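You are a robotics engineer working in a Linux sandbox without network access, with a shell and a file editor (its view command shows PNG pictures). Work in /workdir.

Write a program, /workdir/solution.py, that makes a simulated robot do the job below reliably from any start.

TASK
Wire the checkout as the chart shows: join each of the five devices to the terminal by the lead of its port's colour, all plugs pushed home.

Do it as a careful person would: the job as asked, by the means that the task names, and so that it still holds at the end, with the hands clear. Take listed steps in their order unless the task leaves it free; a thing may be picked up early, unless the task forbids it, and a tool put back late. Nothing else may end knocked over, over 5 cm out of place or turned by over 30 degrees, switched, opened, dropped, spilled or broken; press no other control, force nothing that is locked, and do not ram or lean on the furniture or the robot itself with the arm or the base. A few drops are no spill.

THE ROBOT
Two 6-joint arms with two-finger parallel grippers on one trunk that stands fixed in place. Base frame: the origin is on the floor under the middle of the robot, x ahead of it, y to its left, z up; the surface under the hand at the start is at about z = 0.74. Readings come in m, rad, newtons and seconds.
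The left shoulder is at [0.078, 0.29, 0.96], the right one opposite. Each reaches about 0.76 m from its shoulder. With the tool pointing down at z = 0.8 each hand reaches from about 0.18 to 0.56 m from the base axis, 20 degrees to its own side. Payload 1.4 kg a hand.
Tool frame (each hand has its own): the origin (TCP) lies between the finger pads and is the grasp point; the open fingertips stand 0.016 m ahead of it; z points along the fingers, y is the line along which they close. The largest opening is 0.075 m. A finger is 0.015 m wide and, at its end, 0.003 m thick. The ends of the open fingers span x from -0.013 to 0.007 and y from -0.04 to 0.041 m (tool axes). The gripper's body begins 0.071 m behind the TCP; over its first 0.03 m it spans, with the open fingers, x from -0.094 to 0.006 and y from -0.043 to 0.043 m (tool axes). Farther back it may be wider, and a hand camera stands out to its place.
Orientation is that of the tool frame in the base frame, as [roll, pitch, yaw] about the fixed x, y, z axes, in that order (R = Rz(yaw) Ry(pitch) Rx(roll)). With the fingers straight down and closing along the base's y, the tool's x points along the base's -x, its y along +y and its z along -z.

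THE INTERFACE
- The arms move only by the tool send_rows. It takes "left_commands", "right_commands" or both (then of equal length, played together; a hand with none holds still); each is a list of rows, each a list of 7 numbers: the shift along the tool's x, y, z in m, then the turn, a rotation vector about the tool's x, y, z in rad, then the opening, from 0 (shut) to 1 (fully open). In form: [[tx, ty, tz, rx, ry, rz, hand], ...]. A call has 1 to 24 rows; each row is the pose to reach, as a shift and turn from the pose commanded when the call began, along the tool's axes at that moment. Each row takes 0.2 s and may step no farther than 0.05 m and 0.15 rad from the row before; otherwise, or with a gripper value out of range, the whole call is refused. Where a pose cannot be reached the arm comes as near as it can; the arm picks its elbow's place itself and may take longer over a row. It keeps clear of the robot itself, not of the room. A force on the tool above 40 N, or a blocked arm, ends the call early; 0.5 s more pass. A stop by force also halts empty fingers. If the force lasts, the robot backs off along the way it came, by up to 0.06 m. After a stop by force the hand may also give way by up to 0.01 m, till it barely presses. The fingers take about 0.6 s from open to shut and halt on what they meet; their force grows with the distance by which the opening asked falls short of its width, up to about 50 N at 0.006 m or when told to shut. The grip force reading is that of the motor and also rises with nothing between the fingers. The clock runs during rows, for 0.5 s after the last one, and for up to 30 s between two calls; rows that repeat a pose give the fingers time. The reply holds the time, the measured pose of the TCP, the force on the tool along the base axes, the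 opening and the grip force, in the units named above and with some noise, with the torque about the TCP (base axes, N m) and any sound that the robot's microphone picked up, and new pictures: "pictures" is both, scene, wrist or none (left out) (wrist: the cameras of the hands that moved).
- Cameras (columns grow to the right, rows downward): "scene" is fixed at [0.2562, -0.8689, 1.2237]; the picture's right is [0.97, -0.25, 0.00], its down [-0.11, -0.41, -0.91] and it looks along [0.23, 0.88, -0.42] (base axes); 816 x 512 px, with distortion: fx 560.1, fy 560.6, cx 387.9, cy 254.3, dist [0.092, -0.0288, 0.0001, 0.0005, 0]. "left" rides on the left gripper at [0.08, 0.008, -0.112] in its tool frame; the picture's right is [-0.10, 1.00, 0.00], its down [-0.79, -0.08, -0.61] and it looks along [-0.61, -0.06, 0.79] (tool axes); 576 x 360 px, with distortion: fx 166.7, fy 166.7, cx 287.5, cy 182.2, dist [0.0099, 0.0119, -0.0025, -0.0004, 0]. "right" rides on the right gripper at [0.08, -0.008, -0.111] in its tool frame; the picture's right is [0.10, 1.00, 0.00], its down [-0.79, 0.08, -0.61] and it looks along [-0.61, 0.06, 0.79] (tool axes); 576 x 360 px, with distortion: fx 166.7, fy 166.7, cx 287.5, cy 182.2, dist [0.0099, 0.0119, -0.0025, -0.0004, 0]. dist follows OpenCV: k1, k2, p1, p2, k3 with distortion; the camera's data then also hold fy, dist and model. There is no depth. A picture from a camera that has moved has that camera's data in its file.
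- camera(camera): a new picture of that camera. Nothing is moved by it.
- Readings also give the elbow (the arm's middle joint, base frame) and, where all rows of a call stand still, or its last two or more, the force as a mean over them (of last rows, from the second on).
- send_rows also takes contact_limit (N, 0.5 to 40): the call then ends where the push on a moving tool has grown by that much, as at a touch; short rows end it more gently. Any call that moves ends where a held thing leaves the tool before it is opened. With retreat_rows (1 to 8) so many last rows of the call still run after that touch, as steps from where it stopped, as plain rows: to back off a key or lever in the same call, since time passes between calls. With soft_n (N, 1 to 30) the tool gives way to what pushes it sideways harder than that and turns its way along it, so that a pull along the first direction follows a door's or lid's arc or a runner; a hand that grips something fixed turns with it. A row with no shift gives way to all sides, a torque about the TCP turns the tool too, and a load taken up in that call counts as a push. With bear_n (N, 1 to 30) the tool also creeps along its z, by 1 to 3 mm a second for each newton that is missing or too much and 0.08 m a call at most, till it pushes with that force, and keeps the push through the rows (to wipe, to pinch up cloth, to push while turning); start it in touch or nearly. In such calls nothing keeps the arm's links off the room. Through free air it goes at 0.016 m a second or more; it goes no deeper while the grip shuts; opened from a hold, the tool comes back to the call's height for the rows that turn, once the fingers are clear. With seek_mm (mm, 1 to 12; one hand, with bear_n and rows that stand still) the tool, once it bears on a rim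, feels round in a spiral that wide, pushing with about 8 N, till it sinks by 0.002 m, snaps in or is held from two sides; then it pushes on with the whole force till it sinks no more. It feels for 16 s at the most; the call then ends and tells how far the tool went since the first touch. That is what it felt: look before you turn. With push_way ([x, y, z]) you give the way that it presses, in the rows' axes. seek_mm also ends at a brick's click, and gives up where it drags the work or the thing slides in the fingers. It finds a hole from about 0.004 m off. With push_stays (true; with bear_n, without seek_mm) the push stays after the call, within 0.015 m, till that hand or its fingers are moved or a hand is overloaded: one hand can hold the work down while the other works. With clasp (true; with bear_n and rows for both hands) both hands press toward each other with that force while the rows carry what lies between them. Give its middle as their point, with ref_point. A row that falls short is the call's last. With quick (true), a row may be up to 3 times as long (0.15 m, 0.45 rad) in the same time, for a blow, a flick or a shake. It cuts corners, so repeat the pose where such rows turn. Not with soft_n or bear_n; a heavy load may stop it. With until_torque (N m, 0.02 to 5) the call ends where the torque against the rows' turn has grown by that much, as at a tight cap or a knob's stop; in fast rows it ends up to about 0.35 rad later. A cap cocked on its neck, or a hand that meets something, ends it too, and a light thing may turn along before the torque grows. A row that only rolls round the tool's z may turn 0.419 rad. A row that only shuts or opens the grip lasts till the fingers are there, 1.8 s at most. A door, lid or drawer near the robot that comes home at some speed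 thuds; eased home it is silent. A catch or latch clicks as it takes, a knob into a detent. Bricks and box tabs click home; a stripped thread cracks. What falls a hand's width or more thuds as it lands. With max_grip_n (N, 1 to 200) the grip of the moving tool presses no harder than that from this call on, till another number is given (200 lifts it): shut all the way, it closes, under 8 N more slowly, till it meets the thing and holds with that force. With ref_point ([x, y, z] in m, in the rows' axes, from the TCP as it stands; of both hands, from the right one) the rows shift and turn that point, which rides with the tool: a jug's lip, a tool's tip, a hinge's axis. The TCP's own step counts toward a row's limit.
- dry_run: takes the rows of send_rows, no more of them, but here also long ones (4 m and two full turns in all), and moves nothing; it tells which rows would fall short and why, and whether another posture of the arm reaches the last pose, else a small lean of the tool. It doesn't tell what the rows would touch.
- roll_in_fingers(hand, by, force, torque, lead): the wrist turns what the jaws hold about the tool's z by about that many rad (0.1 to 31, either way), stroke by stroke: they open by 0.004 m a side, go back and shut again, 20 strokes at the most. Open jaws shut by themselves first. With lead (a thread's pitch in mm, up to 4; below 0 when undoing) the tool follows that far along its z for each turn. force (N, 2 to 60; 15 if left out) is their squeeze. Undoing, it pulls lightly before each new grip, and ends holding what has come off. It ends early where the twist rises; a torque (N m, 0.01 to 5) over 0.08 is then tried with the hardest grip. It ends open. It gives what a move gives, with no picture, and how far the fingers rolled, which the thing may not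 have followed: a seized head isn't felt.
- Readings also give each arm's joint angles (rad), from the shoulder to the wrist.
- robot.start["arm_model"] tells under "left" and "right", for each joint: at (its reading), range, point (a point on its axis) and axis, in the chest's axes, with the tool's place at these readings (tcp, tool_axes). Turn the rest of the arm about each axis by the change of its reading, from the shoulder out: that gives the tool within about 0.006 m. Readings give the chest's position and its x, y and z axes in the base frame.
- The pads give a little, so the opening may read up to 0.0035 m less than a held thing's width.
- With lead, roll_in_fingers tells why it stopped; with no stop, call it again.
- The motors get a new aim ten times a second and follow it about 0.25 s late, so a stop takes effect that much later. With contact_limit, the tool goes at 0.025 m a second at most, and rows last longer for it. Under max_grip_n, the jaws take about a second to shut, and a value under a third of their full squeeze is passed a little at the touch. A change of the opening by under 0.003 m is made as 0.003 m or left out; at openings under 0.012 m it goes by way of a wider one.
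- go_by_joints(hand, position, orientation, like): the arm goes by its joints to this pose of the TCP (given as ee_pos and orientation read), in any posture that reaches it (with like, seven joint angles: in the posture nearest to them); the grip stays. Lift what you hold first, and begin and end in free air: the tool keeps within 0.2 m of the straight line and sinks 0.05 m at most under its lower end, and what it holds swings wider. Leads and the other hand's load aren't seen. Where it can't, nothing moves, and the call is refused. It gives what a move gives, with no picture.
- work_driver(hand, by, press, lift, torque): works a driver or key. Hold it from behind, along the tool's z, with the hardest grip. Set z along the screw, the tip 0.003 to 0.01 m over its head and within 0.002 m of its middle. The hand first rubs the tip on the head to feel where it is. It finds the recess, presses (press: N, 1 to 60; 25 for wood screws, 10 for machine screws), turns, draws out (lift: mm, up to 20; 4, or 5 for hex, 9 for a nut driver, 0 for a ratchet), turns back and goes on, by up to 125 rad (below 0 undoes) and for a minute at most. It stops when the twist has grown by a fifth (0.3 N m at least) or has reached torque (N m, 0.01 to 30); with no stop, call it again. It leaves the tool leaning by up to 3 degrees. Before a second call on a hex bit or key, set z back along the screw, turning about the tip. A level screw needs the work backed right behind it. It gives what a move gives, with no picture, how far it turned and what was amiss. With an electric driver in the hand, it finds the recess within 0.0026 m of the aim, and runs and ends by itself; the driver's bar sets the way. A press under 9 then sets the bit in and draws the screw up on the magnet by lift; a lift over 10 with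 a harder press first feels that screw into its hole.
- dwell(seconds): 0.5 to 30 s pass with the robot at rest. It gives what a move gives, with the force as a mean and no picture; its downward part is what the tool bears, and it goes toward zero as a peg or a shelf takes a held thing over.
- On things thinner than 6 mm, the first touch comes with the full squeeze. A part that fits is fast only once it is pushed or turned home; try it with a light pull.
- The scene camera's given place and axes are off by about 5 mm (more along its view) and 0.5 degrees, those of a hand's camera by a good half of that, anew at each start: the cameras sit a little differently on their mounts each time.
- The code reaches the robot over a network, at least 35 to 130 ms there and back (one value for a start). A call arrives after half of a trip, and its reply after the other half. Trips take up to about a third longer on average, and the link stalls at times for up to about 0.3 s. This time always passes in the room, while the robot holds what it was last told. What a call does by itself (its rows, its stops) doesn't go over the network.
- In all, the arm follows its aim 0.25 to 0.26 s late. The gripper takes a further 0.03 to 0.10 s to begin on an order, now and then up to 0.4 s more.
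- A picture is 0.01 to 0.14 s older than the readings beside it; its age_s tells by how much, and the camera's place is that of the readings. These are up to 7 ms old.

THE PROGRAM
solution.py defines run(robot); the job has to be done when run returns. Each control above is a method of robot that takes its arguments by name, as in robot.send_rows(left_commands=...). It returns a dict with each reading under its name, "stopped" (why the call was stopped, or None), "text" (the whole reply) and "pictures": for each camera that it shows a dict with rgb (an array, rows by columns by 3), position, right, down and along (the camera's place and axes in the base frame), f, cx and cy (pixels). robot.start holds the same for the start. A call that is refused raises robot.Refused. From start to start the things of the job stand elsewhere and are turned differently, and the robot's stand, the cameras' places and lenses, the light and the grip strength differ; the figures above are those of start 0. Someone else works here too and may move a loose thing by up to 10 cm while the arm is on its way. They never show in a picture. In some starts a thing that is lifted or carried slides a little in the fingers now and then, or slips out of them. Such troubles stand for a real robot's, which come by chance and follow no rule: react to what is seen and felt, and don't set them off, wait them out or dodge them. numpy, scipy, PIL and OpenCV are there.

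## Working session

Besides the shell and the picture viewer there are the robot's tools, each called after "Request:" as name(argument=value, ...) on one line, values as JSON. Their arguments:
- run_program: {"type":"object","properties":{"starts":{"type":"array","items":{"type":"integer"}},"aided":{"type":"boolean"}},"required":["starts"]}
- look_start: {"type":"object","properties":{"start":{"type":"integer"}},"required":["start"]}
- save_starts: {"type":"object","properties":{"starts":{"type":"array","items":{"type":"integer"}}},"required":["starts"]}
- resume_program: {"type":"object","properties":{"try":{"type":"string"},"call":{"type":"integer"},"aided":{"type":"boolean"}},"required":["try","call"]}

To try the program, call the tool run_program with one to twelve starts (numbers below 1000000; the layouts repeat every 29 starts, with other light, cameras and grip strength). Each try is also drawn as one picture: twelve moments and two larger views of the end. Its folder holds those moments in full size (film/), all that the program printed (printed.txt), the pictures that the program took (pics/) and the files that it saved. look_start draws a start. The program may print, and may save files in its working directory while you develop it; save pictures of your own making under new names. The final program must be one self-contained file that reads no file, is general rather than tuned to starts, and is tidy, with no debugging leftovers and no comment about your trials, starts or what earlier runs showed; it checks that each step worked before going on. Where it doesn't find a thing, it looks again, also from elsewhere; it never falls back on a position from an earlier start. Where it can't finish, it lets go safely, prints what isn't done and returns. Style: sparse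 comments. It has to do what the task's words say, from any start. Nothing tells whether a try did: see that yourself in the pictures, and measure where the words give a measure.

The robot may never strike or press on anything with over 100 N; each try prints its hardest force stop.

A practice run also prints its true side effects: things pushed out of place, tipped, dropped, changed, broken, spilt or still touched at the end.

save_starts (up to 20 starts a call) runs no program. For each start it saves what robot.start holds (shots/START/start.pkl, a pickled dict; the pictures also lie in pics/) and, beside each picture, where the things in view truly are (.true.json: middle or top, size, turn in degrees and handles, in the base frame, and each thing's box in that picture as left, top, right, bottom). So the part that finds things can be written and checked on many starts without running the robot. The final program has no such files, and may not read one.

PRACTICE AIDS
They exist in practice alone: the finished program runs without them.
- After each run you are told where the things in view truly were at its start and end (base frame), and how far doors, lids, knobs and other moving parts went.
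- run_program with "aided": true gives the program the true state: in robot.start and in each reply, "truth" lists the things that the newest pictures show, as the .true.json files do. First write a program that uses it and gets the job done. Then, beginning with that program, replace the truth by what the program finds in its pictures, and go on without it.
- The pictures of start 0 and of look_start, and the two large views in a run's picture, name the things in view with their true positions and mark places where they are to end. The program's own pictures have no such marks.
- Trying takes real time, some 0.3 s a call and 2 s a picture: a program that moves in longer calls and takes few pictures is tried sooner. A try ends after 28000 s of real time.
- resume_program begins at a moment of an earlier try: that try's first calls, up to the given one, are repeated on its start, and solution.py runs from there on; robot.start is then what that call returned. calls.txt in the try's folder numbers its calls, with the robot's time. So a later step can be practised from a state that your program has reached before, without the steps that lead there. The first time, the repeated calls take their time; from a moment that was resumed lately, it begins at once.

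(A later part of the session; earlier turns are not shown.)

Request:
run_program(starts=[1,2,3,5,6,8,9,10], aided=true)

```text
start 1: the program ran to its end; ended at 813 s after 657 calls; force stops 0; side effects: none; picture: runs/022_start1/film.png
truly, at the start (base frame, m): blue lead middle [0.436, 0.148, 0.743]; blue plug middle [0.492, 0.18, 0.748], turned -116.0 degrees; blue plug middle [0.444, 0.083, 0.748], turned -116.0 degrees; red lead middle [0.389, -0.009, 0.743]; red plug middle [0.441, 0.029, 0.748], turned -111.0 degrees; red plug middle [0.403, -0.072, 0.748], turned -110.0 degrees; green lead middle [0.327, 0.241, 0.743]; green plug middle [0.377, 0.28, 0.748], turned -110.0 degrees; green plug middle [0.341, 0.178, 0.748], turned -110.0 degrees; yellow lead middle [0.419, -0.364, 0.743]; yellow plug middle [0.454, -0.31, 0.748], turned -90.0 degrees; yellow plug middle [0.453, -0.418, 0.748], turned -90.0 degrees; white lead middle [0.455, -0.11, 0.745]; white plug middle [0.498, -0.063, 0.748], turned -100.0 degrees; white plug middle [0.48, -0.169, 0.748], turned -100.0 degrees
truly, at the end (base frame, m): blue lead middle [0.464, 0.14, 0.765]; blue plug middle [0.511, 0.244, 0.774], turned -89.0 degrees; blue plug middle [0.511, 0.036, 0.773], turned -90.0 degrees; red lead middle [0.474, 0.105, 0.76]; red plug middle [0.509, 0.143, 0.774], turned -90.0 degrees; red plug middle [0.509, 0.072, 0.774], turned -90.0 degrees; green lead middle [0.471, -0.088, 0.76]; green plug middle [0.509, -0.036, 0.773], turned -90.0 degrees; green plug middle [0.509, -0.145, 0.774], turned -90.0 degrees; yellow lead middle [0.462, -0.113, 0.765]; yellow plug middle [0.509, -0.001, 0.774], turned -89.0 degrees; yellow plug middle [0.509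, -0.225, 0.774], turned -91.0 degrees; white lead middle [0.462, -0.189, 0.768]; white plug middle [0.511, -0.072, 0.774], turned -90.0 degrees; white plug middle [0.511, -0.305, 0.774], turned -91.0 degrees; orange t-shirt middle [0.461, -0.558, 0.766], its own corners (two of the hem, then the upper outer ends) [[0.468, -0.54, 0.741], [0.41, -0.574, 0.741], [0.374, -0.596, 0.745], [0.534, -0.492, 0.741]], the middle of its top edge [0.346, -0.558, 0.741], 24% lying open
-0.1] [499. -37. 774.] -90.0 90
617   step [ 0.5 -0.1  0.5] [-0.4  0.4  0.1] [500. -36. 774.] -90.0 90
618   step [ 0.8 -0.2  0.2] [-0.3  0.5  0.1] [500. -36. 774.] -90.0 90
619   step [ 1.  -0.2  0.2] [-0.4  0.5  0.4] [501. -36. 774.] -90.0 90
620   step [ 1.5 -0.3 -0.1] [-0.3  0.5  0.4] [501. -36. 774.] -90.0 90
621   lean [ 5.  -2.6  1. ] [-1.  -0.9 -0.1] 6 [503. -37. 773.] -90.0 91
622   lean [ 5.3 -2.5  1.2] [-1.2 -1.   0.2] 12 [503. -37. 773.] -89.0 91
623   lean [ 5.2 -2.4  0.9] [-1.5 -0.8  0.7] 22 [503. -37. 773.] -89.0 91
624   STOPPED stopped in row 10 (right hand): the arm was blocked; the commanded pos
624   lean [ 0.7 -3.   0.4] [-1.3  0.8  1.5] 26 [500. -39. 774.] -88.0 90
625   end [ 0.9 -3.2  0.2] [-1.4  0.7  1.3] [500. -39. 774.] -88.0 90
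627   step [-16.2  -0.7   1.2] [-0.4 -1.  -0.5] [483. -37. 774.] -90.0 92
628   step [-9.8  3.7  7.8] [ 0.9 -1.  -0.2] [490. -32. 781.] -90.0 92
629 look right 6 [ 0.1 -0.1 -0.3 -0.1  0.5 -0.8]
630   step [-3.7  0.7  4.9] [ 0.  -0.3 -0.2] [496. -36. 778.] -90.0 91
631   step [-3.4 -1.1  0.1] [-0.1  0.2  0.1] [496. -37. 773.] -90.0 90
632   step [-0.2  1.1  0.4] [0.1 0.1 0.1] [500. -36. 774.] -90.0 91
633   step [0.7 0.7 0.4] [0.  0.2 0.2] [500. -36. 774.] -90.0 90
634   step [1.  0.7 0.4] [0.  0.5 0.3] [500. -36. 774.] -90.0 90
635   step [1.4 0.7 0.3] [-0.   0.5  0.4] [501. -36. 774.] -89.0 90
636   step [1.6 0.6 0.3] [-0.   0.6  0.3] [501. -36. 774.] -89.0 90
637   lean [ 4.7 -1.1  1. ] [-0.4 -0.6 -0.2] 6 [502. -36. 774.] -90.0 91
638   lean [ 6.  -0.7  0.8] [-0.5 -0.9  0.2] 12 [504. -36. 773.] -89.0 91
639    ['heard: snap']
639   lean [10.5 -0.3  1.4] [-0.  -1.7 -0. ] 22 [509. -36. 773.] -90.0 92
640   end [10.  -0.9  1. ] [-0.1 -1.7 -0.1] [509. -36. 773.] -90.0 92
645 look right 7 [-1.  -0.4 -0.1  0.6 -0.2  2.5]
645 seat white -304.6 [-0.1  0.9  0.1] 0.83
645 seat yellow -224.5 [0.2 1.3 0. ] 0.55
647 look right 8 [ 0.9 -0.5 -0.4  0.6 -0.9  0.2]
647 seat green -144.4 [-0.2 -0.2 -0.1] 0.86
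647 seat white -71.3 [-0.5 -0.2 -0.1] 0.81
649 look right 7 [ 1.1 -0.3 -0.1  0.9 -0.4  0.8]
649 seat green -35.1 [-0.9 -0.3  0. ] 0.86
649 seat yellow 1.0 [-0.5 -0.3 -0.1] 0.81
649 seat blue 37.2 [-0.7  0.1 -0. ] 0.84
653 look left 8 [ 0.4 -0.2 -0.6 -0.5  0.1  1.1]
653 seat red 73.3 [-0.3 -0.2 -0.1] 0.52
653 seat red 144.3 [-0.5  0.1 -0.2] 0.8
655 look left 4 [-0.1  0.2  0.7  0.8 -1.7 -0.3]
655 seat blue 246.8 [ 0.3 -1.1 -0.1] 0.63
cpu 30.283383739 FILLED 10 {'red': 0, 'blue': 0, 'green': 0, 'yellow': 1, 'white': 0}

start 2: the program ran to its end; ended at 740 s after 609 calls; force stops 0; side effects: none; picture: runs/022_start2/film.png
truly, at the start (base frame, m): blue lead middle [0.322, 0.194, 0.743]; blue plug middle [0.377, 0.23, 0.748], turned -112.0 degrees; blue plug middle [0.336, 0.13, 0.748], turned -112.0 degrees; red lead middle [0.38, 0.064, 0.743]; red plug middle [0.424, 0.114, 0.748], turned -103.0 degrees; red plug middle [0.4, 0.009, 0.748], turned -103.0 degrees; green lead middle [0.383, 0.338, 0.743]; green plug middle [0.398, 0.4, 0.748], turned -71.0 degrees; green plug middle [0.433, 0.297, 0.748], turned -71.0 degrees; yellow lead middle [0.27, -0.26, 0.743]; yellow plug middle [0.287, -0.198, 0.748], turned -73.0 degrees; yellow plug middle [0.318, -0.302, 0.748], turned -73.0 degrees; white lead middle [0.352, -0.104, 0.743]; white plug middle [0.401, -0.061, 0.748], turned -104.0 degrees; white plug middle [0.374, -0.166, 0.748], turned -104.0 degrees
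truly, at the end (base frame, m): blue lead middle [0.414, 0.191, 0.766]; blue plug middle [0.461, 0.295, 0.774], turned -89.0 degrees; blue plug middle [0.461, 0.086, 0.774], turned -92.0 degrees; red lead middle [0.424, 0.149, 0.76]; red plug middle [0.459, 0.193, 0.774], turned -91.0 degrees; red plug middle [0.459, 0.122, 0.773], turned -90.0 degrees; green lead middle [0.421, -0.039, 0.76]; green plug middle [0.459, 0.013, 0.774], turned -88.0 degrees; green plug middle [0.459, -0.095, 0.774], turned -91.0 degrees; yellow lead middle [0.411, -0.063, 0.764]; yellow plug middle [0.459, 0.05, 0.774], turned -89.0 degrees; yellow plug middle [0.459, -0.175, 0.773], turned -91.0 degrees; white lead middle [0.41, -0.139, 0.766]; white plug middle [0.461, -0.023, 0.774], turned -89.0 degrees; white plug middle [0.461, -0.255, 0.774], turned -91.0 degrees; orange t-shirt middle [0.411, -0.508, 0.766], its own corners (two of the hem, then the upper outer ends) [[0.418, -0.49, 0.741], [0.36, -0.524, 0.741], [0.324, -0.546, 0.745], [0.484, -0.442, 0.741]], the middle of its top edge [0.296, -0.508, 0.741], 24% lying open
  0.6  0.6 -0.7 -0.4]
561 look right 4 [ 0.3  0.2  0.3  0.3 -1.2 -0.2]
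561 low [0.3467 0.0298 0.7491] 60.5 0.88
568 look right 4 [ 0.1  0.1  0.3  0.4  0.1 -0.6]
568 shut [-0.4  1.5  0.6] 0.017 lift 0.0
568 hold moved [1.8 0.8 0. ] [-0.  0.  0.] tip [ 1.8  0.8 -0. ] score 0.87 from tcp [  9.7   0.8 -10.8] pitch -0.0
571 look right 7 [ 0.7  0.1 -0.   0.1 -2.  -1.3]
571 check moved [-0.  -0.4 -0.1] [-0.  0.  0.] tip [-0.  -0.4 -0.1] score 0.75 from tcp [  9.7   0.4 -10.9] pitch -0.1
574   step [-27.8  -0.4  -1.7] [-0.5  0.3 -0.1] [420.  12. 772.] -90.0 90
575   step [-24.8   1.9  -0.4] [-0.5 -0.1  0.4] [423.  15. 773.] -89.0 90
576   step [-18.7   0.3   1.1] [ 0.1 -0.3  0.1] [429.  13. 775.] -90.0 91
577   step [-12.7   1.6   1. ] [ 0.3 -0.5 -0.2] [435.  15. 775.] -90.0 91
578 look right 5 [ 0.2 -0.1  0.1  0.  -1.5 -0.8]
579   step [-6.5  1.1  0.5] [-0.  -0.3  0.1] [441.  14. 775.] -90.0 91
580   step [-3.8  0.6  0.1] [-0.  -0.2 -0.1] [444.  14. 774.] -90.0 90
581   step [-2.  -0.5  0. ] [0.2 0.6 0.2] [446.  13. 775.] -90.0 90
582   step [-0.3  0.1 -0.2] [0.1 0.5 0. ] [447.  13. 774.] -90.0 90
583   step [1.7 0.4 0.6] [0.3 0.2 0.1] [449.  13. 775.] -90.0 90
584   step [ 1.8 -1.  -1.2] [-0.   0.3  0.2] [449.  12. 774.] -90.0 90
585   step [ 2.3 -0.7 -0.8] [0.  0.3 0.2] [450.  12. 774.] -90.0 90
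586   step [ 2.9 -0.2 -0.6] [-0.2  0.4  0.2] [450.  13. 774.] -90.0 90
587   lean [ 4.5 -0.2 -0.4] [ 0.2  0.2 -0.4] 6 [452.  13. 774.] -90.0 90
588   lean [ 5.5 -0.3 -0.7] [ 0.4  0.  -0.7] 12 [453.  14. 774.] -90.0 90
589    ['heard: snap']
589   lean [11.2  0.1 -0.7] [ 0.7 -0.9 -0.9] 22 [459.  14. 774.] -91.0 91
590   end [11.1  0.3 -0.9] [ 0.8 -0.9 -1. ] [459.  14. 774.] -91.0 91
595 look right 7 [-0.7 -0.8 -0.8  0.1 -1.5 -0.3]
595 seat white -256.4 [-0.   0.7  0. ] 0.85
597 look right 7 [ 0.1 -0.5 -0.1  0.9 -1.3 -0.7]
597 seat yellow -176.2 [-0.5  0.3 -0. ] 0.85
599 look right 8 [ 0.6 -0.6  0.   1.7 -0.6 -0. ]
599 seat green -96.0 [ 0.  -0.1 -0. ] 0.88
599 seat white -23.3 [-0.8 -0.4 -0.1] 0.86
601 look right 7 [ 0.4 -0.4  1.3  4.1 -3.1  0.6]
601 seat green 12.7 [ 0.  -0.7  0.1] 0.84
601 seat yellow 48.9 [-0.1 -0.2 -0.1] 0.88
601 seat blue 85.0 [-0.3  0.8  0.1] 0.85
605 look left 7 [-0.4 -1.6 -1.4  1.  -0.9  0.2]
605 seat red 120.7 [ 0.4  0.  -0.1] 0.55
605 seat red 191.7 [-0.4  0.4 -0.2] 0.83
607 look left 4 [-0.3 -0.7 -1.8 -1.6 -1.2  2.8]
607 seat blue 293.4 [ 0.2 -1.1 -0.1] 0.55
cpu 30.696711364 FILLED 10 {'red': 0, 'blue': 0, 'green': 0, 'yellow': 0, 'white': 1}

start 3: the program ran to its end; ended at 834 s after 691 calls; force stops 0; side effects: none; picture: runs/022_start3/film.png
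truly, at the start (base frame, m): blue lead middle [0.417, 0.147, 0.743]; blue plug middle [0.472, 0.182, 0.748], turned -113.0 degrees; blue plug middle [0.429, 0.083, 0.748], turned -113.0 degrees; red lead middle [0.46, 0.043, 0.746]; red plug middle [0.5, 0.095, 0.748], turned -115.0 degrees; red plug middle [0.455, -0.003, 0.748], turned -115.0 degrees; green lead middle [0.342, 0.268, 0.743]; green plug middle [0.35, 0.331, 0.748], turned -65.0 degrees; green plug middle [0.396, 0.233, 0.748], turned -65.0 degrees; yellow lead middle [0.439, -0.37, 0.743]; yellow plug middle [0.486, -0.327, 0.748], turned -105.0 degrees; yellow plug middle [0.458, -0.431, 0.748], turned -105.0 degrees; white lead middle [0.459, -0.104, 0.743]; white plug middle [0.497, -0.052, 0.748], turned -91.0 degrees; white plug middle [0.495, -0.16, 0.748], turned -91.0 degrees
truly, at the end (base frame, m): blue lead middle [0.481, 0.146, 0.77]; blue plug middle [0.511, 0.244, 0.774], turned -89.0 degrees; blue plug middle [0.51, 0.037, 0.775], turned -94.0 degrees; red lead middle [0.482, 0.084, 0.763]; red plug middle [0.509, 0.143, 0.774], turned -90.0 degrees; red plug middle [0.509, 0.072, 0.774], turned -90.0 degrees; green lead middle [0.471, -0.088, 0.759]; green plug middle [0.509, -0.036, 0.774], turned -90.0 degrees; green plug middle [0.509, -0.145, 0.774], turned -90.0 degrees; yellow lead middle [0.461, -0.114, 0.765]; yellow plug middle [0.509, -0.001, 0.774], turned -89.0 degrees; yellow plug middle [0.509, -0.225, 0.774], turned -91.0 degrees; white lead middle [0.461, -0.189, 0.766]; white plug middle [0.511, -0.072, 0.774], turned -90.0 degrees; white plug middle [0.511, -0.305, 0.774], turned -91.0 degrees; orange t-shirt middle [0.461, -0.558, 0.766], its own corners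 (two of the hem, then the upper outer ends) [[0.468, -0.54, 0.741], [0.41, -0.574, 0.741], [0.374, -0.596, 0.745], [0.534, -0.492, 0.741]], the middle of its top edge [0.346, -0.558, 0.741], 24% lying open
right 1 [-0.2 -0.   0.3  0.7  1.3  1. ]
638 plugs r: b: g:(-63 87 -21) y: w:
638 ==== wire green [-62.7  86.6] -21 right 0.6 0 -> -37.4 t 770.9
641 look right 6 [-0.4  0.8  0.7  0.2  0.8  0.2]
643 look right 5 [ 0.2  0.5  0.2 -0.  -0.7 -0.5]
643 low [ 0.4486 -0.052   0.7491] -17.6 0.8
653 look right 5 [-0.   0.3  0.5  0.6  0.4 -1.1]
653 shut [ 0.9 -1.4 -3. ] 0.017 lift 0.003
653 hold moved [-1.   0.9 -0. ] [ 0.   0.  -0.1] tip [-1.   0.8 -0. ] score 0.71 from tcp [  6.7   0.9 -10.2] pitch -0.0
653 covered
657 look right 8 [ 0.4  0.1  0.5  0.9  0.9 -1. ]
657 check moved [-0.  -0.  -0.2] [0. 0. 0.] tip [-0.  -0.  -0.2] score 0.68 from tcp [  6.7   0.8 -10.4] pitch 1.7
660   step [-19.6   4.7   0.1] [ 0.4 -0.9 -0. ] [479. -32. 773.] -90.0 90
661   step [-13.5   1.5   2.3] [ 0.1 -0.5  0.1] [485. -35. 776.] -90.0 90
662   step [-8.8 -0.8 -0.1] [-0.   0.4 -0.1] [490. -37. 774.] -90.0 89
663 look right 5 [-0.1 -0.4  0.3  0.7  0.3  1. ]
664   step [-7.6 -0.5 -0.1] [-0.1  0.2  0.1] [491. -37. 774.] -90.0 89
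665   step [-4.5  0.4  0.4] [ 0.1  0.1 -0. ] [494. -36. 774.] -90.0 90
666   step [-0.4 -0.   1.5] [ 0.2 -0.2 -0.1] [498. -36. 776.] -90.0 90
667   step [ 1.1  0.4 -0.1] [ 0.  -0.1 -0.2] [500. -36. 774.] -90.0 90
668   step [1.7 0.5 0. ] [-0.3  0.6  0.3] [500. -36. 774.] -89.0 89
669   step [2.1 0.5 0.2] [-0.3  0.6  0.4] [500. -36. 774.] -89.0 89
670   step [2.7 0.5 0.2] [-0.2  0.4  0.4] [501. -36. 774.] -89.0 89
671   lean [ 5.6 -0.7  0.6] [-0.2 -0.7 -0.4] 6 [502. -36. 774.] -90.0 90
672   lean [ 7.4 -0.2  1. ] [-0.2 -1.  -0.2] 12 [504. -36. 774.] -89.0 90
673    ['heard: snap']
673   lean [11.6 -0.1  0.8] [ 0.1 -1.5 -0.5] 22 [509. -36. 774.] -90.0 91
674   end [11.  -0.   0.7] [ 0.1 -1.5 -0.5] [509. -36. 774.] -90.0 91
679 look right 6 [ 0.1 -0.2 -0.2 -0.  -0.7  0.8]
679 seat white -306.9 [-0.5  0.7  0. ] 0.83
679 seat yellow -226.7 [-0.6  0.4  0. ] 0.72
681 look right 8 [ 1.2 -0.6  0.5  2.8 -1.7  1. ]
681 seat green -146.3 [-0.5 -0.9  0.1] 0.86
681 seat white -73.4 [-0.3  0.2 -0. ] 0.86
683 look right 7 [ 1.5 -0.6  0.5  2.7 -0.9  0.9]
683 seat green -37.1 [ 0.2 -0.5  0. ] 0.86
683 seat yellow -1.0 [-0.3 -0.7 -0.1] 0.86
683 seat blue 35.4 [-1.4  1.9  0.2] 0.81
687 look left 7 [ 0.4 -1.  -0.8  1.   0.3  1.8]
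687 seat red 71.3 [ 0.1 -0.2 -0. ] 0.61
687 seat red 142.6 [-0.7  0.2 -0. ] 0.79
689 look left 4 [-0.4 -0.5 -1.3 -1.3 -0.5  2.6]
689 seat blue 244.7 [ 0.5 -1.5 -0. ] 0.64
cpu 28.378222083 FILLED 10 {'red': 0, 'blue': 0, 'green': 1, 'yellow': 0, 'white': 0}

start 5: the program ran to its end; ended at 1038 s after 865 calls; force stops 0; side effects: none; picture: runs/022_start5/film.png
truly, at the start (base frame, m): blue lead middle [0.398, 0.144, 0.743]; blue plug middle [0.439, 0.195, 0.748], turned -94.0 degrees; blue plug middle [0.431, 0.087, 0.748], turned -94.0 degrees; red lead middle [0.393, -0.026, 0.743]; red plug middle [0.424, 0.031, 0.748], turned -86.0 degrees; red plug middle [0.432, -0.077, 0.748], turned -86.0 degrees; green lead middle [0.306, 0.159, 0.743]; green plug middle [0.343, 0.21, 0.748], turned -93.0 degrees; green plug middle [0.337, 0.103, 0.748], turned -93.0 degrees; yellow lead middle [0.317, -0.263, 0.743]; yellow plug middle [0.346, -0.206, 0.748], turned -85.0 degrees; yellow plug middle [0.355, -0.314, 0.748], turned -85.0 degrees; white lead middle [0.4, -0.165, 0.743]; white plug middle [0.43, -0.125, 0.748], turned -97.0 degrees; white plug middle [0.417, -0.232, 0.748], turned -97.0 degrees
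truly, at the end (base frame, m): blue lead middle [0.464, 0.14, 0.765]; blue plug middle [0.511, 0.244, 0.774], turned -90.0 degrees; blue plug middle [0.511, 0.036, 0.774], turned -90.0 degrees; red lead middle [0.474, 0.105, 0.761]; red plug middle [0.509, 0.143, 0.774], turned -91.0 degrees; red plug middle [0.509, 0.072, 0.774], turned -90.0 degrees; green lead middle [0.471, -0.091, 0.76]; green plug middle [0.509, -0.036, 0.774], turned -91.0 degrees; green plug middle [0.508, -0.146, 0.773], turned -89.0 degrees; yellow lead middle [0.462, -0.113, 0.765]; yellow plug middle [0.509, -0.001, 0.774], turned -88.0 degrees; yellow plug middle [0.509, -0.225, 0.774], turned -91.0 degrees; white lead middle [0.472, -0.181, 0.766]; white plug middle [0.511, -0.072, 0.774], turned -90.0 degrees; white plug middle [0.511, -0.305, 0.774], turned -90.0 degrees; orange t-shirt middle [0.461, -0.558, 0.766], its own corners (two of the hem, then the upper outer ends) [[0.468, -0.54, 0.741], [0.41, -0.574, 0.741], [0.374, -0.596, 0.745], [0.534, -0.492, 0.741]], the middle of its top edge [0.346, -0.558, 0.741], 24% lying open
n row 10 (right hand): the arm was blocked; the commanded pos
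812   lean [ 8.6  0.  -0.4] [-0.4 -0.9  0.5] 26 [ 506. -145.  773.] -90.0 92
813   STOPPED stopped in row 11 (right hand): the arm was blocked; the commanded pos
813   lean [9.3 0.3 0.3] [-0.2 -0.7  0.7] 30 [ 506. -145.  773.] -90.0 92
814   end [ 9.3  0.1 -0.2] [-0.2 -0.7  0.7] [ 506. -145.  773.] -89.0 92
819 look right 7 [-0.7  0.1  0.4  0.4 -2.1  1.1]
819 seat white -305.3 [-0.2  0.3  0.1] 0.78
819 seat yellow -225.3 [-0.6  0.8 -0. ] 0.8
821 look right 8 [ 1.2 -0.4 -0.   1.1 -2.   0.7]
821 seat green -145.2 [-3.3 -0.5  0. ] 0.87
823 look right 7 [ 0.6  0.   0.3  0.8 -0.9  2.4]
823 seat white -72.2 [-0.8 -0.1  0. ] 0.86
823 seat green -36.1 [0.1 0.7 0.1] 0.85
827 look left 7 [-0.1 -0.3  2.1  5.7 -2.5 -1.2]
827 seat yellow 0.1 [-0.7 -1.   0.1] 0.42
827 seat blue 36.1 [ 0.1 -0.1  0. ] 0.83
827 seat red 72.0 [ 0.5  0.2 -0.1] 0.75
829 look left 6 [ 0.2  0.6  0.6 -0.2  0.1  0.5]
829 seat red 143.4 [-0.2 -0.4 -0.1] 0.79
831 look left 4 [-0.6  0.3  0.5  0.2  1.  -0.1]
831 seat blue 245.8 [-0.  -0.6 -0.1] 0.59
831 ==== wire green [-144.6   18.5] 0 right 0.6 0 -> -144.9 t 994.5
836 look right 7 [-0.3  0.1 -0.  -0.2  0.1  0.7]
836 low [ 0.4938 -0.1355  0.774 ] -2.1 0.69
843 look right 7 [ 1.   1.2  0.3 -0.5 -3.2  0. ]
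843 shut [0.1 1.2 1.4] 0.0169 lift 0.003
843 hold moved [-2.8 -0.2 -0. ] [ 0.  -0.  -0.1] tip [-2.8 -0.2  0. ] score 0.40 from tcp [  6.2  -0.1 -14.6] pitch 0.0
844   lean [ 4.2 -1.3  0. ] [-0.7 -0.7 -0.2] 6 [ 506. -146.  773.] -89.0 92
845    ['heard: snap']
845   lean [ 5.6 -1.3  0.2] [-0.  -0.7  0.1] 12 [ 508. -146.  773.] -89.0 92
846   end [ 4.8 -1.5 -0.6] [ 0.2 -1.   0.1] [ 508. -146.  773.] -89.0 92
851 look right 6 [-0.9  0.4  0.3 -0.4  0.5  2. ]
851 seat white -304.8 [-0.3  0.4  0.1] 0.78
853 look right 6 [ 0.4  0.4  0.3 -0.4 -2.7  1.4]
853 seat yellow -224.9 [-0.1  0.2  0.1] 0.86
855 look right 8 [ 0.5 -0.   0.1  0.3 -0.8  1.4]
855 seat green -144.9 [-1.7 -0.6  0.1] 0.87
855 seat white -71.9 [-1.1  0.1  0.1] 0.83
857 look right 6 [ 1.1  0.2  0.4  0.8 -1.5  0.2]
857 seat green -35.8 [-0.4  0.5  0.1] 0.8
857 seat yellow 0.2 [-0.1 -1.  -0.1] 0.8
857 seat blue 36.3 [-0.3  0.1 -0. ] 0.83
861 look left 8 [ 0.5 -0.7 -0.3  1.3 -0.1 -0.1]
861 seat red 72.1 [ 0.3 -0.  -0.1] 0.63
861 seat red 143.4 [-0.  0. -0.] 0.83
863 look left 4 [-0.6  0.1  0.1 -0.1  0.1  0.1]
863 seat blue 245.7 [ 0.2 -0.5 -0.1] 0.5
cpu 40.375588584 FILLED 10 {'red': 0, 'blue': 0, 'green': 2, 'yellow': 0, 'white': 2}

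start 6: the program ran to its end; ended at 1049 s after 869 calls; force stops 0; side effects: none; picture: runs/022_start6/film.png
truly, at the start (base frame, m): blue lead middle [0.397, 0.137, 0.743]; blue plug middle [0.441, 0.185, 0.748], turned -98.0 degrees; blue plug middle [0.426, 0.078, 0.748], turned -98.0 degrees; red lead middle [0.404, -0.024, 0.744]; red plug middle [0.439, 0.031, 0.748], turned -90.0 degrees; red plug middle [0.439, -0.078, 0.748], turned -89.0 degrees; green lead middle [0.458, 0.317, 0.743]; green plug middle [0.517, 0.341, 0.748], turned -124.0 degrees; green plug middle [0.456, 0.252, 0.748], turned -124.0 degrees; yellow lead middle [0.344, -0.328, 0.743]; yellow plug middle [0.353, -0.264, 0.748], turned -65.0 degrees; yellow plug middle [0.398, -0.362, 0.748], turned -65.0 degrees; white lead middle [0.315, -0.069, 0.743]; white plug middle [0.332, -0.006, 0.748], turned -71.0 degrees; white plug middle [0.368, -0.108, 0.748], turned -71.0 degrees
truly, at the end (base frame, m): blue lead middle [0.464, 0.14, 0.766]; blue plug middle [0.511, 0.244, 0.774], turned -90.0 degrees; blue plug middle [0.511, 0.036, 0.774], turned -90.0 degrees; red lead middle [0.474, 0.106, 0.761]; red plug middle [0.509, 0.143, 0.774], turned -90.0 degrees; red plug middle [0.509, 0.072, 0.775], turned -91.0 degrees; green lead middle [0.43, -0.134, 0.748]; green plug middle [0.447, -0.111, 0.748], turned -94.0 degrees; green plug middle [0.496, -0.161, 0.751], turned -58.0 degrees; yellow lead middle [0.461, -0.113, 0.762]; yellow plug middle [0.509, -0.001, 0.774], turned -89.0 degrees; yellow plug middle [0.509, -0.225, 0.774], turned -90.0 degrees; white lead middle [0.433, -0.033, 0.753]; white plug middle [0.384, 0.013, 0.748], turned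 2.0 degrees; white plug middle [0.511, -0.072, 0.774], turned -90.0 degrees; orange t-shirt middle [0.461, -0.558, 0.766], its own corners (two of the hem, then the upper outer ends) [[0.468, -0.54, 0.741], [0.41, -0.574, 0.741], [0.374, -0.596, 0.745], [0.534, -0.492, 0.741]], the middle of its top edge [0.346, -0.558, 0.741], 24% lying open
] -89.0 89
782   lean [ 5.4 -0.8 -2.7] [-0.4 -0.4  0.4] 12 [500. -36. 771.] -89.0 89
783   lean [ 5.5 -0.8 -3. ] [-0.4 -0.5  0.4] 22 [500. -36. 770.] -89.0 89
784   STOPPED stopped in row 10 (right hand): the arm was blocked; the commanded pos
784   lean [-3.  -9.3 -7.6] [-1.1  2.2  0.3] 26 [493. -46. 768.] -89.0 87
785   end [ 4.3 -7.1 -3.8] [-0.6  0.3 -0.1] [500. -43. 771.] -90.0 89
785 trouble the green plug did not go in
798 TROUBLE the green plug did not go in
800 look right 3 [ 0.1 -0.1  0.2  0.7  0.7  0.8]
800 plugs r: b: g:(-105 80 -2) y: w:
800 ==== wire green [-105.4   80.4] -2 right 0.6 0 -> -32.6 t 976.5
803 look right 9 [ 0.2  0.5 -0.1 -0.6 -1.2 -1.6]
805 look right 6 [ 0.   0.3 -0.1 -0.1  0.1 -1.4]
805 low [ 0.4381 -0.1123  0.7491] -2.1 0.82
813 look right 5 [-0.3  0.4 -0.3 -0.2  0.2 -0.9]
813 shut [15.1  5.1  3.8] 0.0168 lift 0.003
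813 hold moved [-5.2 -0.4 -0. ] [0.  0.  0.3] tip [-5.2 -0.2 -0. ] score 0.38 from tcp [-11.    0.1 -16.9] pitch -0.0
816 look right 7 [ 0.   0.4 -0.1 -0.5 -0.6 -1.5]
816 check moved [-0.1  0.  -0.2] [0. 0. 0.] tip [-0.1  0.  -0.2] score 0.41 from tcp [-11.1   0.1 -17.1] pitch 4.3
816 slid moved [ 1.5 -0.3  2.5] [ 0.5 -3.1  0.9] tip [1.5 0.  3.8] score 0.47 from tcp [-10.2  -0.3 -13.9] pitch 7.4
819 look right 7 [ 0.8 -2.  -0.3  1.4 -0.8 -1.1]
821 trouble the right arm fell short
833 TROUBLE the right arm fell short
835 look right 4 [ 0.  -0.1 -0.1 -0.  -0.4  0.8]
835 plugs r: b: g:(-103 55 -1) y: w:
835 ==== wire green [-102.8   55.5] -1 right 0.6 0 -> -32.5 t 1012.6
838 look right 9 [ 0.1  0.6 -0.2 -0.8 -0.4 -0.4]
840 look right 6 [ 0.1  0.1 -0.2 -0.1  0.6 -0.6]
840 low [ 0.4692 -0.1112  0.7491] -0.3 0.49
847 look right 6 [-0.1 -0.2 -0.1  0.   1.  -1. ]
847 shut [13.3  3.2  6.2] 0.0171 lift 0.002
847 hold moved [4.4 0.6 0. ] [ 0.  -0.   0.1] tip [4.4 0.6 0. ] score 0.37 from tcp [  0.2   0.9 -18.4] pitch 0.0
847 covered
851 look right 8 [ 0.1  0.8 -0.2 -0.9 -0.6 -0.6]
851 check moved [ 0.1 -0.1  0.2] [-0.  0.  0.] tip [ 0.1 -0.1  0.2] score 0.42 from tcp [  0.2   0.8 -18.3] pitch 4.2
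851 slid moved [ 1.9 -0.2  8.5] [ 0.  -3.8 -0.7] tip [ 1.8 -0.5 10.2] score 0.78 from tcp [  1.4   0.7 -10. ] pitch 8.0
851 trouble the green plug is askew in the fingers
866 TROUBLE the green plug is askew in the fingers
868 look right 3 [-0.  -0.2 -0.1  0.3  0.6  0.5]
868 plugs r: b: g:(-158 27 36) y: w:
868 TROUBLE the green plug is out of reach
cpu 41.128856756 FILLED 9 {'red': 1, 'blue': 0, 'green': 5, 'yellow': 0, 'white': 2}

start 8: the program ran to its end; ended at 1015 s after 832 calls; force stops 0; side effects: none; picture: runs/022_start8/film.png
truly, at the start (base frame, m): blue lead middle [0.456, 0.136, 0.743]; blue plug middle [0.495, 0.189, 0.748], turned -92.0 degrees; blue plug middle [0.491, 0.081, 0.748], turned -92.0 degrees; red lead middle [0.42, -0.018, 0.743]; red plug middle [0.458, 0.034, 0.748], turned -93.0 degrees; red plug middle [0.452, -0.074, 0.748], turned -93.0 degrees; green lead middle [0.37, 0.283, 0.743]; green plug middle [0.392, 0.343, 0.748], turned -77.0 degrees; green plug middle [0.416, 0.238, 0.748], turned -77.0 degrees; yellow lead middle [0.384, -0.33, 0.743]; yellow plug middle [0.437, -0.293, 0.748], turned -113.0 degrees; yellow plug middle [0.395, -0.393, 0.748], turned -113.0 degrees; white lead middle [0.379, -0.169, 0.743]; white plug middle [0.435, -0.137, 0.748], turned -116.0 degrees; white plug middle [0.388, -0.234, 0.748], turned -116.0 degrees
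truly, at the end (base frame, m): blue lead middle [0.464, 0.139, 0.765]; blue plug middle [0.511, 0.244, 0.774], turned -89.0 degrees; blue plug middle [0.511, 0.036, 0.774], turned -90.0 degrees; red lead middle [0.474, 0.105, 0.761]; red plug middle [0.509, 0.143, 0.774], turned -90.0 degrees; red plug middle [0.509, 0.072, 0.774], turned -90.0 degrees; green lead middle [0.469, -0.067, 0.753]; green plug middle [0.509, -0.036, 0.775], turned -91.0 degrees; green plug middle [0.5, -0.091, 0.748], turned -67.0 degrees; yellow lead middle [0.461, -0.114, 0.765]; yellow plug middle [0.509, -0.001, 0.774], turned -89.0 degrees; yellow plug middle [0.509, -0.225, 0.773], turned -91.0 degrees; white lead middle [0.46, -0.189, 0.766]; white plug middle [0.511, -0.072, 0.774], turned -90.0 degrees; white plug middle [0.511, -0.305, 0.774], turned -91.0 degrees; orange t-shirt middle [0.461, -0.558, 0.766], its own corners (two of the hem, then the upper outer ends) [[0.468, -0.54, 0.741], [0.41, -0.574, 0.741], [0.374, -0.596, 0.745], [0.534, -0.492, 0.741]], the middle of its top edge [0.346, -0.558, 0.741], 24% lying open
780 low [0.3907 0.3419 0.7491] -2.7 0.89
787 look left 5 [-0.2 -0.1 -0.4 -0.3 -0.3  2.3]
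787 shut [ 0.9  1.3 -0. ] 0.0167 lift 0.0
787 hold moved [ 3.6 -0.4  0. ] [ 0.   0.  -0.1] tip [ 3.6 -0.4 -0. ] score 0.78 from tcp [ 11.9  -0.4 -10.2] pitch -0.0
792 look left 7 [-0.3  0.7  0.3 -0.5 -1.  -0.6]
792 check moved [0.  0.2 0.1] [ 0. -0.  0.] tip [0.  0.2 0.1] score 0.69 from tcp [ 11.9  -0.2 -10.1] pitch 0.4
795   step [-24.4  -2.4  -0.4] [-0.2 -0.  -0.1] [473. -38. 774.] -90.0 91
796   step [-21.2  -5.4  -0.8] [-0.3 -0.2 -0.2] [476. -41. 773.] -90.0 91
797   step [-17.3  -3.1   0.4] [-0.3 -0.3 -0.3] [480. -39. 775.] -90.0 91
798   step [-11.6  -1.6   2.3] [-0.  -0.4 -0.3] [486. -37. 777.] -90.0 91
799 look left 7 [-0.4  0.1  0.4  0.  -1.4 -0.7]
800   step [-7.6  1.3 -0.4] [0.3 0.3 0.1] [490. -35. 774.] -90.0 90
801   step [-5.2 -0.3 -0.8] [ 0.2 -0.1  0.1] [492. -37. 774.] -90.0 91
802   step [-3.4 -1.4  1. ] [ 0.1 -0.1  0.1] [494. -38. 775.] -90.0 91
803   step [-1.2  1.5  0.3] [-0.1  0.4 -0.3] [496. -34. 775.] -90.0 90
804   step [ 1.8 -0.2  0.4] [-0.3  0.1 -0.2] [499. -36. 775.] -90.0 90
805   step [ 2.5 -0.2 -0.8] [-0.1  0.2 -0.1] [500. -37. 774.] -90.0 90
806   step [ 2.7 -0.  -0.8] [ 0.1  0.4 -0.1] [500. -36. 774.] -90.0 90
807   step [ 3.1 -0.2 -0.6] [ 0.3  0.6 -0.1] [500. -37. 774.] -90.0 90
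808   lean [ 6.4  0.2 -0.7] [ 0.6  0.3 -0.4] 6 [502. -36. 774.] -90.0 90
809   lean [ 8.3  0.3 -0.3] [ 0.7  0.2 -0.6] 12 [505. -36. 774.] -90.0 90
810    ['heard: snap']
810   lean [12.8  0.2 -0.2] [ 0.5 -0.1 -0.3] 22 [509. -36. 774.] -90.0 91
811   end [12.4  0.3 -0.8] [ 1.   0.4 -0.5] [509. -36. 774.] -90.0 90
816 look left 3 [ 0.1 -0.1  0.4  1.2 -0.1  0.8]
816 plugs r: b: g: y: w:
818 look left 2 [ 0.2 -0.2  0.2  1.  -0.6  0. ]
818 plugs r: b: g: y: w:
821 look right 9 [ 0.4 -0.1  0.   0.5 -0.8  0.5]
821 plugs r: b: g: y: w:
824 look left 3 [ 0.  -0.1 -0.1  0.2  0.5 -0.2]
824 plugs r: b: g: y: w:
826 look left 2 [ 0.   0.2  0.5  0.6 -1.1  1. ]
826 plugs r: b: g: y: w:
828 look left 3 [-0.1 -0.  -0.1 -0.1 -0.4  0.3]
828 plugs r: b: g: y: w:
831 look right 5 [-0.1 -0.3 -0.2  0.2  0.8 -0.7]
831 plugs r: b: g:(-91 25 21) y: w:
831 TROUBLE the green plug is out of reach
831 TROUBLE the green plug is out of reach
831 TROUBLE the green plug is out of reach
831 TROUBLE the green plug is out of reach
831 TROUBLE the green plug is out of reach
831 TROUBLE the green plug is out of reach
cpu 52.3009181 FILLED 9 {'red': 0, 'blue': 0, 'green': 6, 'yellow': 0, 'white': 2}

start 9: the program ran to its end; ended at 86 s after 56 calls; force stops 0; side effects: none; picture: runs/022_start9/film.png
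truly, at the start (base frame, m): blue lead middle [0.429, 0.148, 0.743]; blue plug middle [0.486, 0.179, 0.748], turned -117.0 degrees; blue plug middle [0.437, 0.083, 0.748], turned -117.0 degrees; red lead middle [0.427, -0.029, 0.743]; red plug middle [0.45, 0.031, 0.748], turned -79.0 degrees; red plug middle [0.472, -0.075, 0.748], turned -78.0 degrees; green lead middle [0.501, 0.363, 0.743]; green plug middle [0.559, 0.389, 0.748], turned -124.0 degrees; green plug middle [0.499, 0.299, 0.748], turned -124.0 degrees; yellow lead middle [0.35, -0.33, 0.743]; yellow plug middle [0.358, -0.266, 0.748], turned -65.0 degrees; yellow plug middle [0.404, -0.364, 0.748], turned -65.0 degrees; white lead middle [0.405, -0.21, 0.743]; white plug middle [0.404, -0.145, 0.748], turned -55.0 degrees; white plug middle [0.466, -0.234, 0.748], turned -55.0 degrees; orange t-shirt middle [0.461, -0.558, 0.766], its own corners (two of the hem, then the upper outer ends) [[0.468, -0.54, 0.741], [0.41, -0.574, 0.741], [0.374, -0.596, 0.745], [0.534, -0.492, 0.741]], the middle of its top edge [0.346, -0.558, 0.741], 24% lying open
truly, at the end (base frame, m): blue lead middle [0.429, 0.148, 0.743]; blue plug middle [0.486, 0.179, 0.748], turned -117.0 degrees; blue plug middle [0.437, 0.083, 0.748], turned -117.0 degrees; red lead middle [0.427, -0.029, 0.743]; red plug middle [0.45, 0.031, 0.748], turned -79.0 degrees; red plug middle [0.472, -0.075, 0.748], turned -78.0 degrees; green lead middle [0.501, 0.363, 0.743]; green plug middle [0.559, 0.389, 0.748], turned -124.0 degrees; green plug middle [0.499, 0.299, 0.748], turned -124.0 degrees; yellow lead middle [0.35, -0.33, 0.743]; yellow plug middle [0.358, -0.266, 0.748], turned -65.0 degrees; yellow plug middle [0.404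, -0.364, 0.748], turned -65.0 degrees; white lead middle [0.405, -0.21, 0.743]; white plug middle [0.404, -0.145, 0.748], turned -55.0 degrees; white plug middle [0.466, -0.234, 0.748], turned -55.0 degrees; orange t-shirt middle [0.461, -0.558, 0.766], its own corners (two of the hem, then the upper outer ends) [[0.468, -0.54, 0.741], [0.41, -0.574, 0.741], [0.374, -0.596, 0.745], [0.534, -0.492, 0.741]], the middle of its top edge [0.346, -0.558, 0.741], 24% lying open
 0.2  0.4]
55 plugs r:(33 75 13),(-75 53 13) b:(182 41 -27),(85 89 -28) g:(300 26 -34) y:(-362 119 25),(-264 164 26) w:
56   STOPPED stopped in row 4 (left hand): the arm was blocked; the commanded pose 
Traceback (most recent call last):
  File "solution.py", line 1351, in run
    try: main(job)
         ~~~~^^^^^
  File "solution.py", line 1354, in main
    def main(job): job.work()
                   ~~~~~~~~^^
  File "solution.py", line 1283, in work
    self.search(colour)
    ~~~~~~~~~~~^^^^^^^^
  File "solution.py", line 1086, in search
    self.scan(place, min(depth, 0.2))
    ~~~~~~~~~^^^^^^^^^^^^^^^^^^^^^^^^
  File "solution.py", line 1070, in scan
    self.counter.update(self.look_down(place, depth))
                        ~~~~~~~~~~~~~~^^^^^^^^^^^^^^
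  File "solution.py", line 837, in look_down
    self.travel(arm, *pose)
    ~~~~~~~~~~~^^^^^^^^^^^^
  File "solution.py", line 797, in travel
    arm.move(p, R)
    ~~~~~~~~^^^^^^
  File "solution.py", line 195, in move
    self.play_out(commands)
    ~~~~~~~~~~~~~^^^^^^^^^^
  File "solution.py", line 212, in play_out
    raise Trouble(f"the {self.name} arm was stopped: {reply['stopped']}")
<run_path>.Trouble: the left arm was stopped: stopped in row 4 (left hand): the arm was blocked; the commanded pose is now the measured one
Traceback (most recent call last):
  File "solution.py", line 1351, in run
    try: main(job)
         ~~~~^^^^^
  File "solution.py", line 1354, in main
    def main(job): job.work()
                   ~~~~~~~~^^
  File "solution.py", line 1283, in work
    self.search(colour)
    ~~~~~~~~~~~^^^^^^^^
  File "solution.py", line 1086, in search
    self.scan(place, min(depth, 0.2))
    ~~~~~~~~~^^^^^^^^^^^^^^^^^^^^^^^^
  File "solution.py", line 1070, in scan
    self.counter.update(self.look_down(place, depth))
                        ~~~~~~~~~~~~~~^^^^^^^^^^^^^^
  File "solution.py", line 837, in look_down
    self.travel(arm, *pose)
    ~~~~~~~~~~~^^^^^^^^^^^^
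  File "solution.py", line 797, in travel
    arm.move(p, R)
    ~~~~~~~~^^^^^^
  File "solution.py", line 195, in move
    self.play_out(commands)
    ~~~~~~~~~~~~~^^^^^^^^^^
  File "solution.py", line 212, in play_out
    raise Trouble(f"the {self.name} arm was stopped: {reply['stopped']}")
<run_path>.Trouble: the left arm was stopped: stopped in row 4 (left hand): the arm was blocked; the commanded pose is now the measured one

cpu 13.137861791 FILLED 0 {'red': 0, 'blue': 0, 'green': 0, 'yellow': 0, 'white': 0}

start 10: the program ran to its end; ended at 738 s after 597 calls; force stops 1, the hardest at 40 N; side effects: none; picture: runs/022_start10/film.png
truly, at the start (base frame, m): blue lead middle [0.32, 0.24, 0.743]; blue plug middle [0.368, 0.284, 0.748], turned -103.0 degrees; blue plug middle [0.344, 0.179, 0.748], turned -103.0 degrees; red lead middle [0.367, 0.082, 0.743]; red plug middle [0.408, 0.131, 0.748], turned -97.0 degrees; red plug middle [0.395, 0.024, 0.748], turned -97.0 degrees; green lead middle [0.379, 0.423, 0.743]; green plug middle [0.397, 0.484, 0.748], turned -74.0 degrees; green plug middle [0.427, 0.38, 0.748], turned -74.0 degrees; yellow lead middle [0.371, -0.232, 0.743]; yellow plug middle [0.384, -0.169, 0.748], turned -69.0 degrees; yellow plug middle [0.423, -0.27, 0.748], turned -69.0 degrees; white lead middle [0.379, -0.071, 0.743]; white plug middle [0.416, -0.018, 0.748], turned -90.0 degrees; white plug middle [0.416, -0.126, 0.748], turned -90.0 degrees; orange t-shirt middle [0.411, -0.458, 0.766], its own corners (two of the hem, then the upper outer ends) [[0.419, -0.44, 0.741], [0.36, -0.474, 0.741], [0.324, -0.496, 0.745], [0.484, -0.392, 0.741]], the middle of its top edge [0.296, -0.458, 0.741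], 24% lying open
truly, at the end (base frame, m): blue lead middle [0.414, 0.24, 0.765]; blue plug middle [0.461, 0.345, 0.774], turned -89.0 degrees; blue plug middle [0.461, 0.136, 0.774], turned -90.0 degrees; red lead middle [0.423, 0.206, 0.76]; red plug middle [0.459, 0.243, 0.773], turned -90.0 degrees; red plug middle [0.459, 0.172, 0.773], turned -90.0 degrees; green lead middle [0.39, 0.016, 0.752]; green plug middle [0.371, 0.086, 0.748], turned -39.0 degrees; green plug middle [0.458, -0.044, 0.774], turned -93.0 degrees; yellow lead middle [0.414, 0.031, 0.752]; yellow plug middle [0.457, 0.098, 0.774], turned -86.0 degrees; yellow plug middle [0.432, -0.047, 0.748], turned -112.0 degrees; white lead middle [0.417, -0.102, 0.767]; white plug middle [0.461, 0.027, 0.774], turned -89.0 degrees; white plug middle [0.461, -0.205, 0.774], turned -90.0 degrees; orange t-shirt middle [0.411, -0.458, 0.766], its own corners (two of the hem, then the upper outer ends) [[0.419, -0.44, 0.741], [0.36, -0.474, 0.741], [0.324, -0.496, 0.745], [0.484, -0.392, 0.741]], the middle of its top edge [0.296, -0.458, 0.741], 24% lying open
d moved [ 0.2 -0.3  0. ] [ 0.  -0.  -0.6] tip [ 0.2 -0.6  0. ] score 0.29 from tcp [ -3.   -0.1 -11.9] pitch 0.0
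541 covered
545 trouble the left arm fell short
554 TROUBLE the left arm fell short
554 ==== wire green [408.1  81.4] 4 left 0.6 0 -> -47.7 t 679.8
557 look left 5 [-0.2 -0.4 -1.4 -1.  -2.6  2.8]
559 look left 3 [-0.3 -0.6 -1.6 -1.3 -1.7  2.5]
559 low [0.3654 0.4269 0.7491] 5.5 0.65
566 look left 3 [-0.1 -0.7 -1.4 -1.2 -3.2  2.2]
566 shut [13.3  3.4  0. ] 0.0168 lift 0.0
566 hold moved [12.   0.3  0. ] [ 0.  -0.   0.2] tip [12.   0.4  0. ] score 0.74 from tcp [  7.4   0.2 -10.3] pitch 0.0
571 look left 9 [ 0.6  0.1 -0.   0.5 -0.5 -2.5]
571 check moved [ 0.  -0.2  0.2] [0. 0. 0.] tip [ 0.  -0.2  0.2] score 0.80 from tcp [  7.4   0.  -10. ] pitch 3.4
574   step [-15.9  -8.3   2.5] [-1.  -1.  -0.3] [434. -54. 775.] -90.0 94
575   step [-9.4 -0.6  1.5] [-0.4 -0.3 -0.1] [440. -46. 775.] -90.0 93
576 look left 8 [ 0.4 -0.2  0.3  0.5 -1.4 -0.8]
577   step [-5.5  0.1  1.1] [0.  0.3 0.2] [445. -45. 775.] -90.0 92
578   step [-3.7 -0.2  0.5] [0.2 0.2 0.2] [446. -46. 774.] -90.0 92
579   step [-0.4 -1.3  1.3] [ 0.  -0.3 -0.3] [450. -47. 775.] -90.0 93
580   step [-1.5  1.3 -3.6] [ 0.1  0.8 -0.5] [448. -44. 770.] -90.0 92
581   step [-0.1  1.7 -2.5] [ 0.2  0.5 -0.2] [450. -44. 771.] -90.0 92
582   step [ 0.9  1.4 -0.5] [ 0.4  0.4 -0.1] [450. -45. 773.] -90.0 92
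583   step [ 1.5  0.7 -0.1] [ 0.4  0.4 -0.1] [450. -45. 773.] -90.0 92
584   step [ 1.6  0.8 -0.6] [ 0.5  0.5 -0. ] [450. -45. 773.] -90.0 92
585   step [ 1.6  0.4 -0.5] [ 0.4  0.5 -0.2] [451. -45. 773.] -90.0 92
586   lean [ 5.3  2.4 -0.5] [ 1.5 -0.2 -1.5] 6 [453. -45. 773.] -92.0 93
587   lean [ 6.5  2.6 -0.6] [ 1.5 -0.6 -1.7] 12 [454. -44. 773.] -92.0 93
588   lean [ 8.4  2.6 -0.4] [ 1.4 -0.9 -1.9] 22 [456. -44. 773.] -92.0 93
589   lean [ 9.4  2.7 -0.2] [ 1.2 -0.9 -1.7] 26 [457. -44. 773.] -92.0 93
590   STOPPED stopped in row 10 (left hand): the arm was blocked; the commanded pose
590    ['heard: snap']
590   lean [ 8.7  1.6 -1.2] [-1.   1.1 -1.9] 30 [458. -44. 774.] -92.0 91
591   end [ 9.2  2.3 -1.4] [-0.8  0.8 -1.7] [458. -44. 773.] -92.0 92
596 look left 3 [ 0.  -0.3  0.5  1.4 -1.   1. ]
596 plugs r: b: g:(85 103 50) y:(-50 43 -28) w:
596 TROUBLE the yellow plug cannot be moved
596 TROUBLE the yellow plug cannot be moved
596 TROUBLE the yellow plug cannot be moved
596 TROUBLE the yellow plug cannot be moved
cpu 30.888046746 FILLED 8 {'red': 0, 'blue': 0, 'green': 4, 'yellow': 4, 'white': 0}
```

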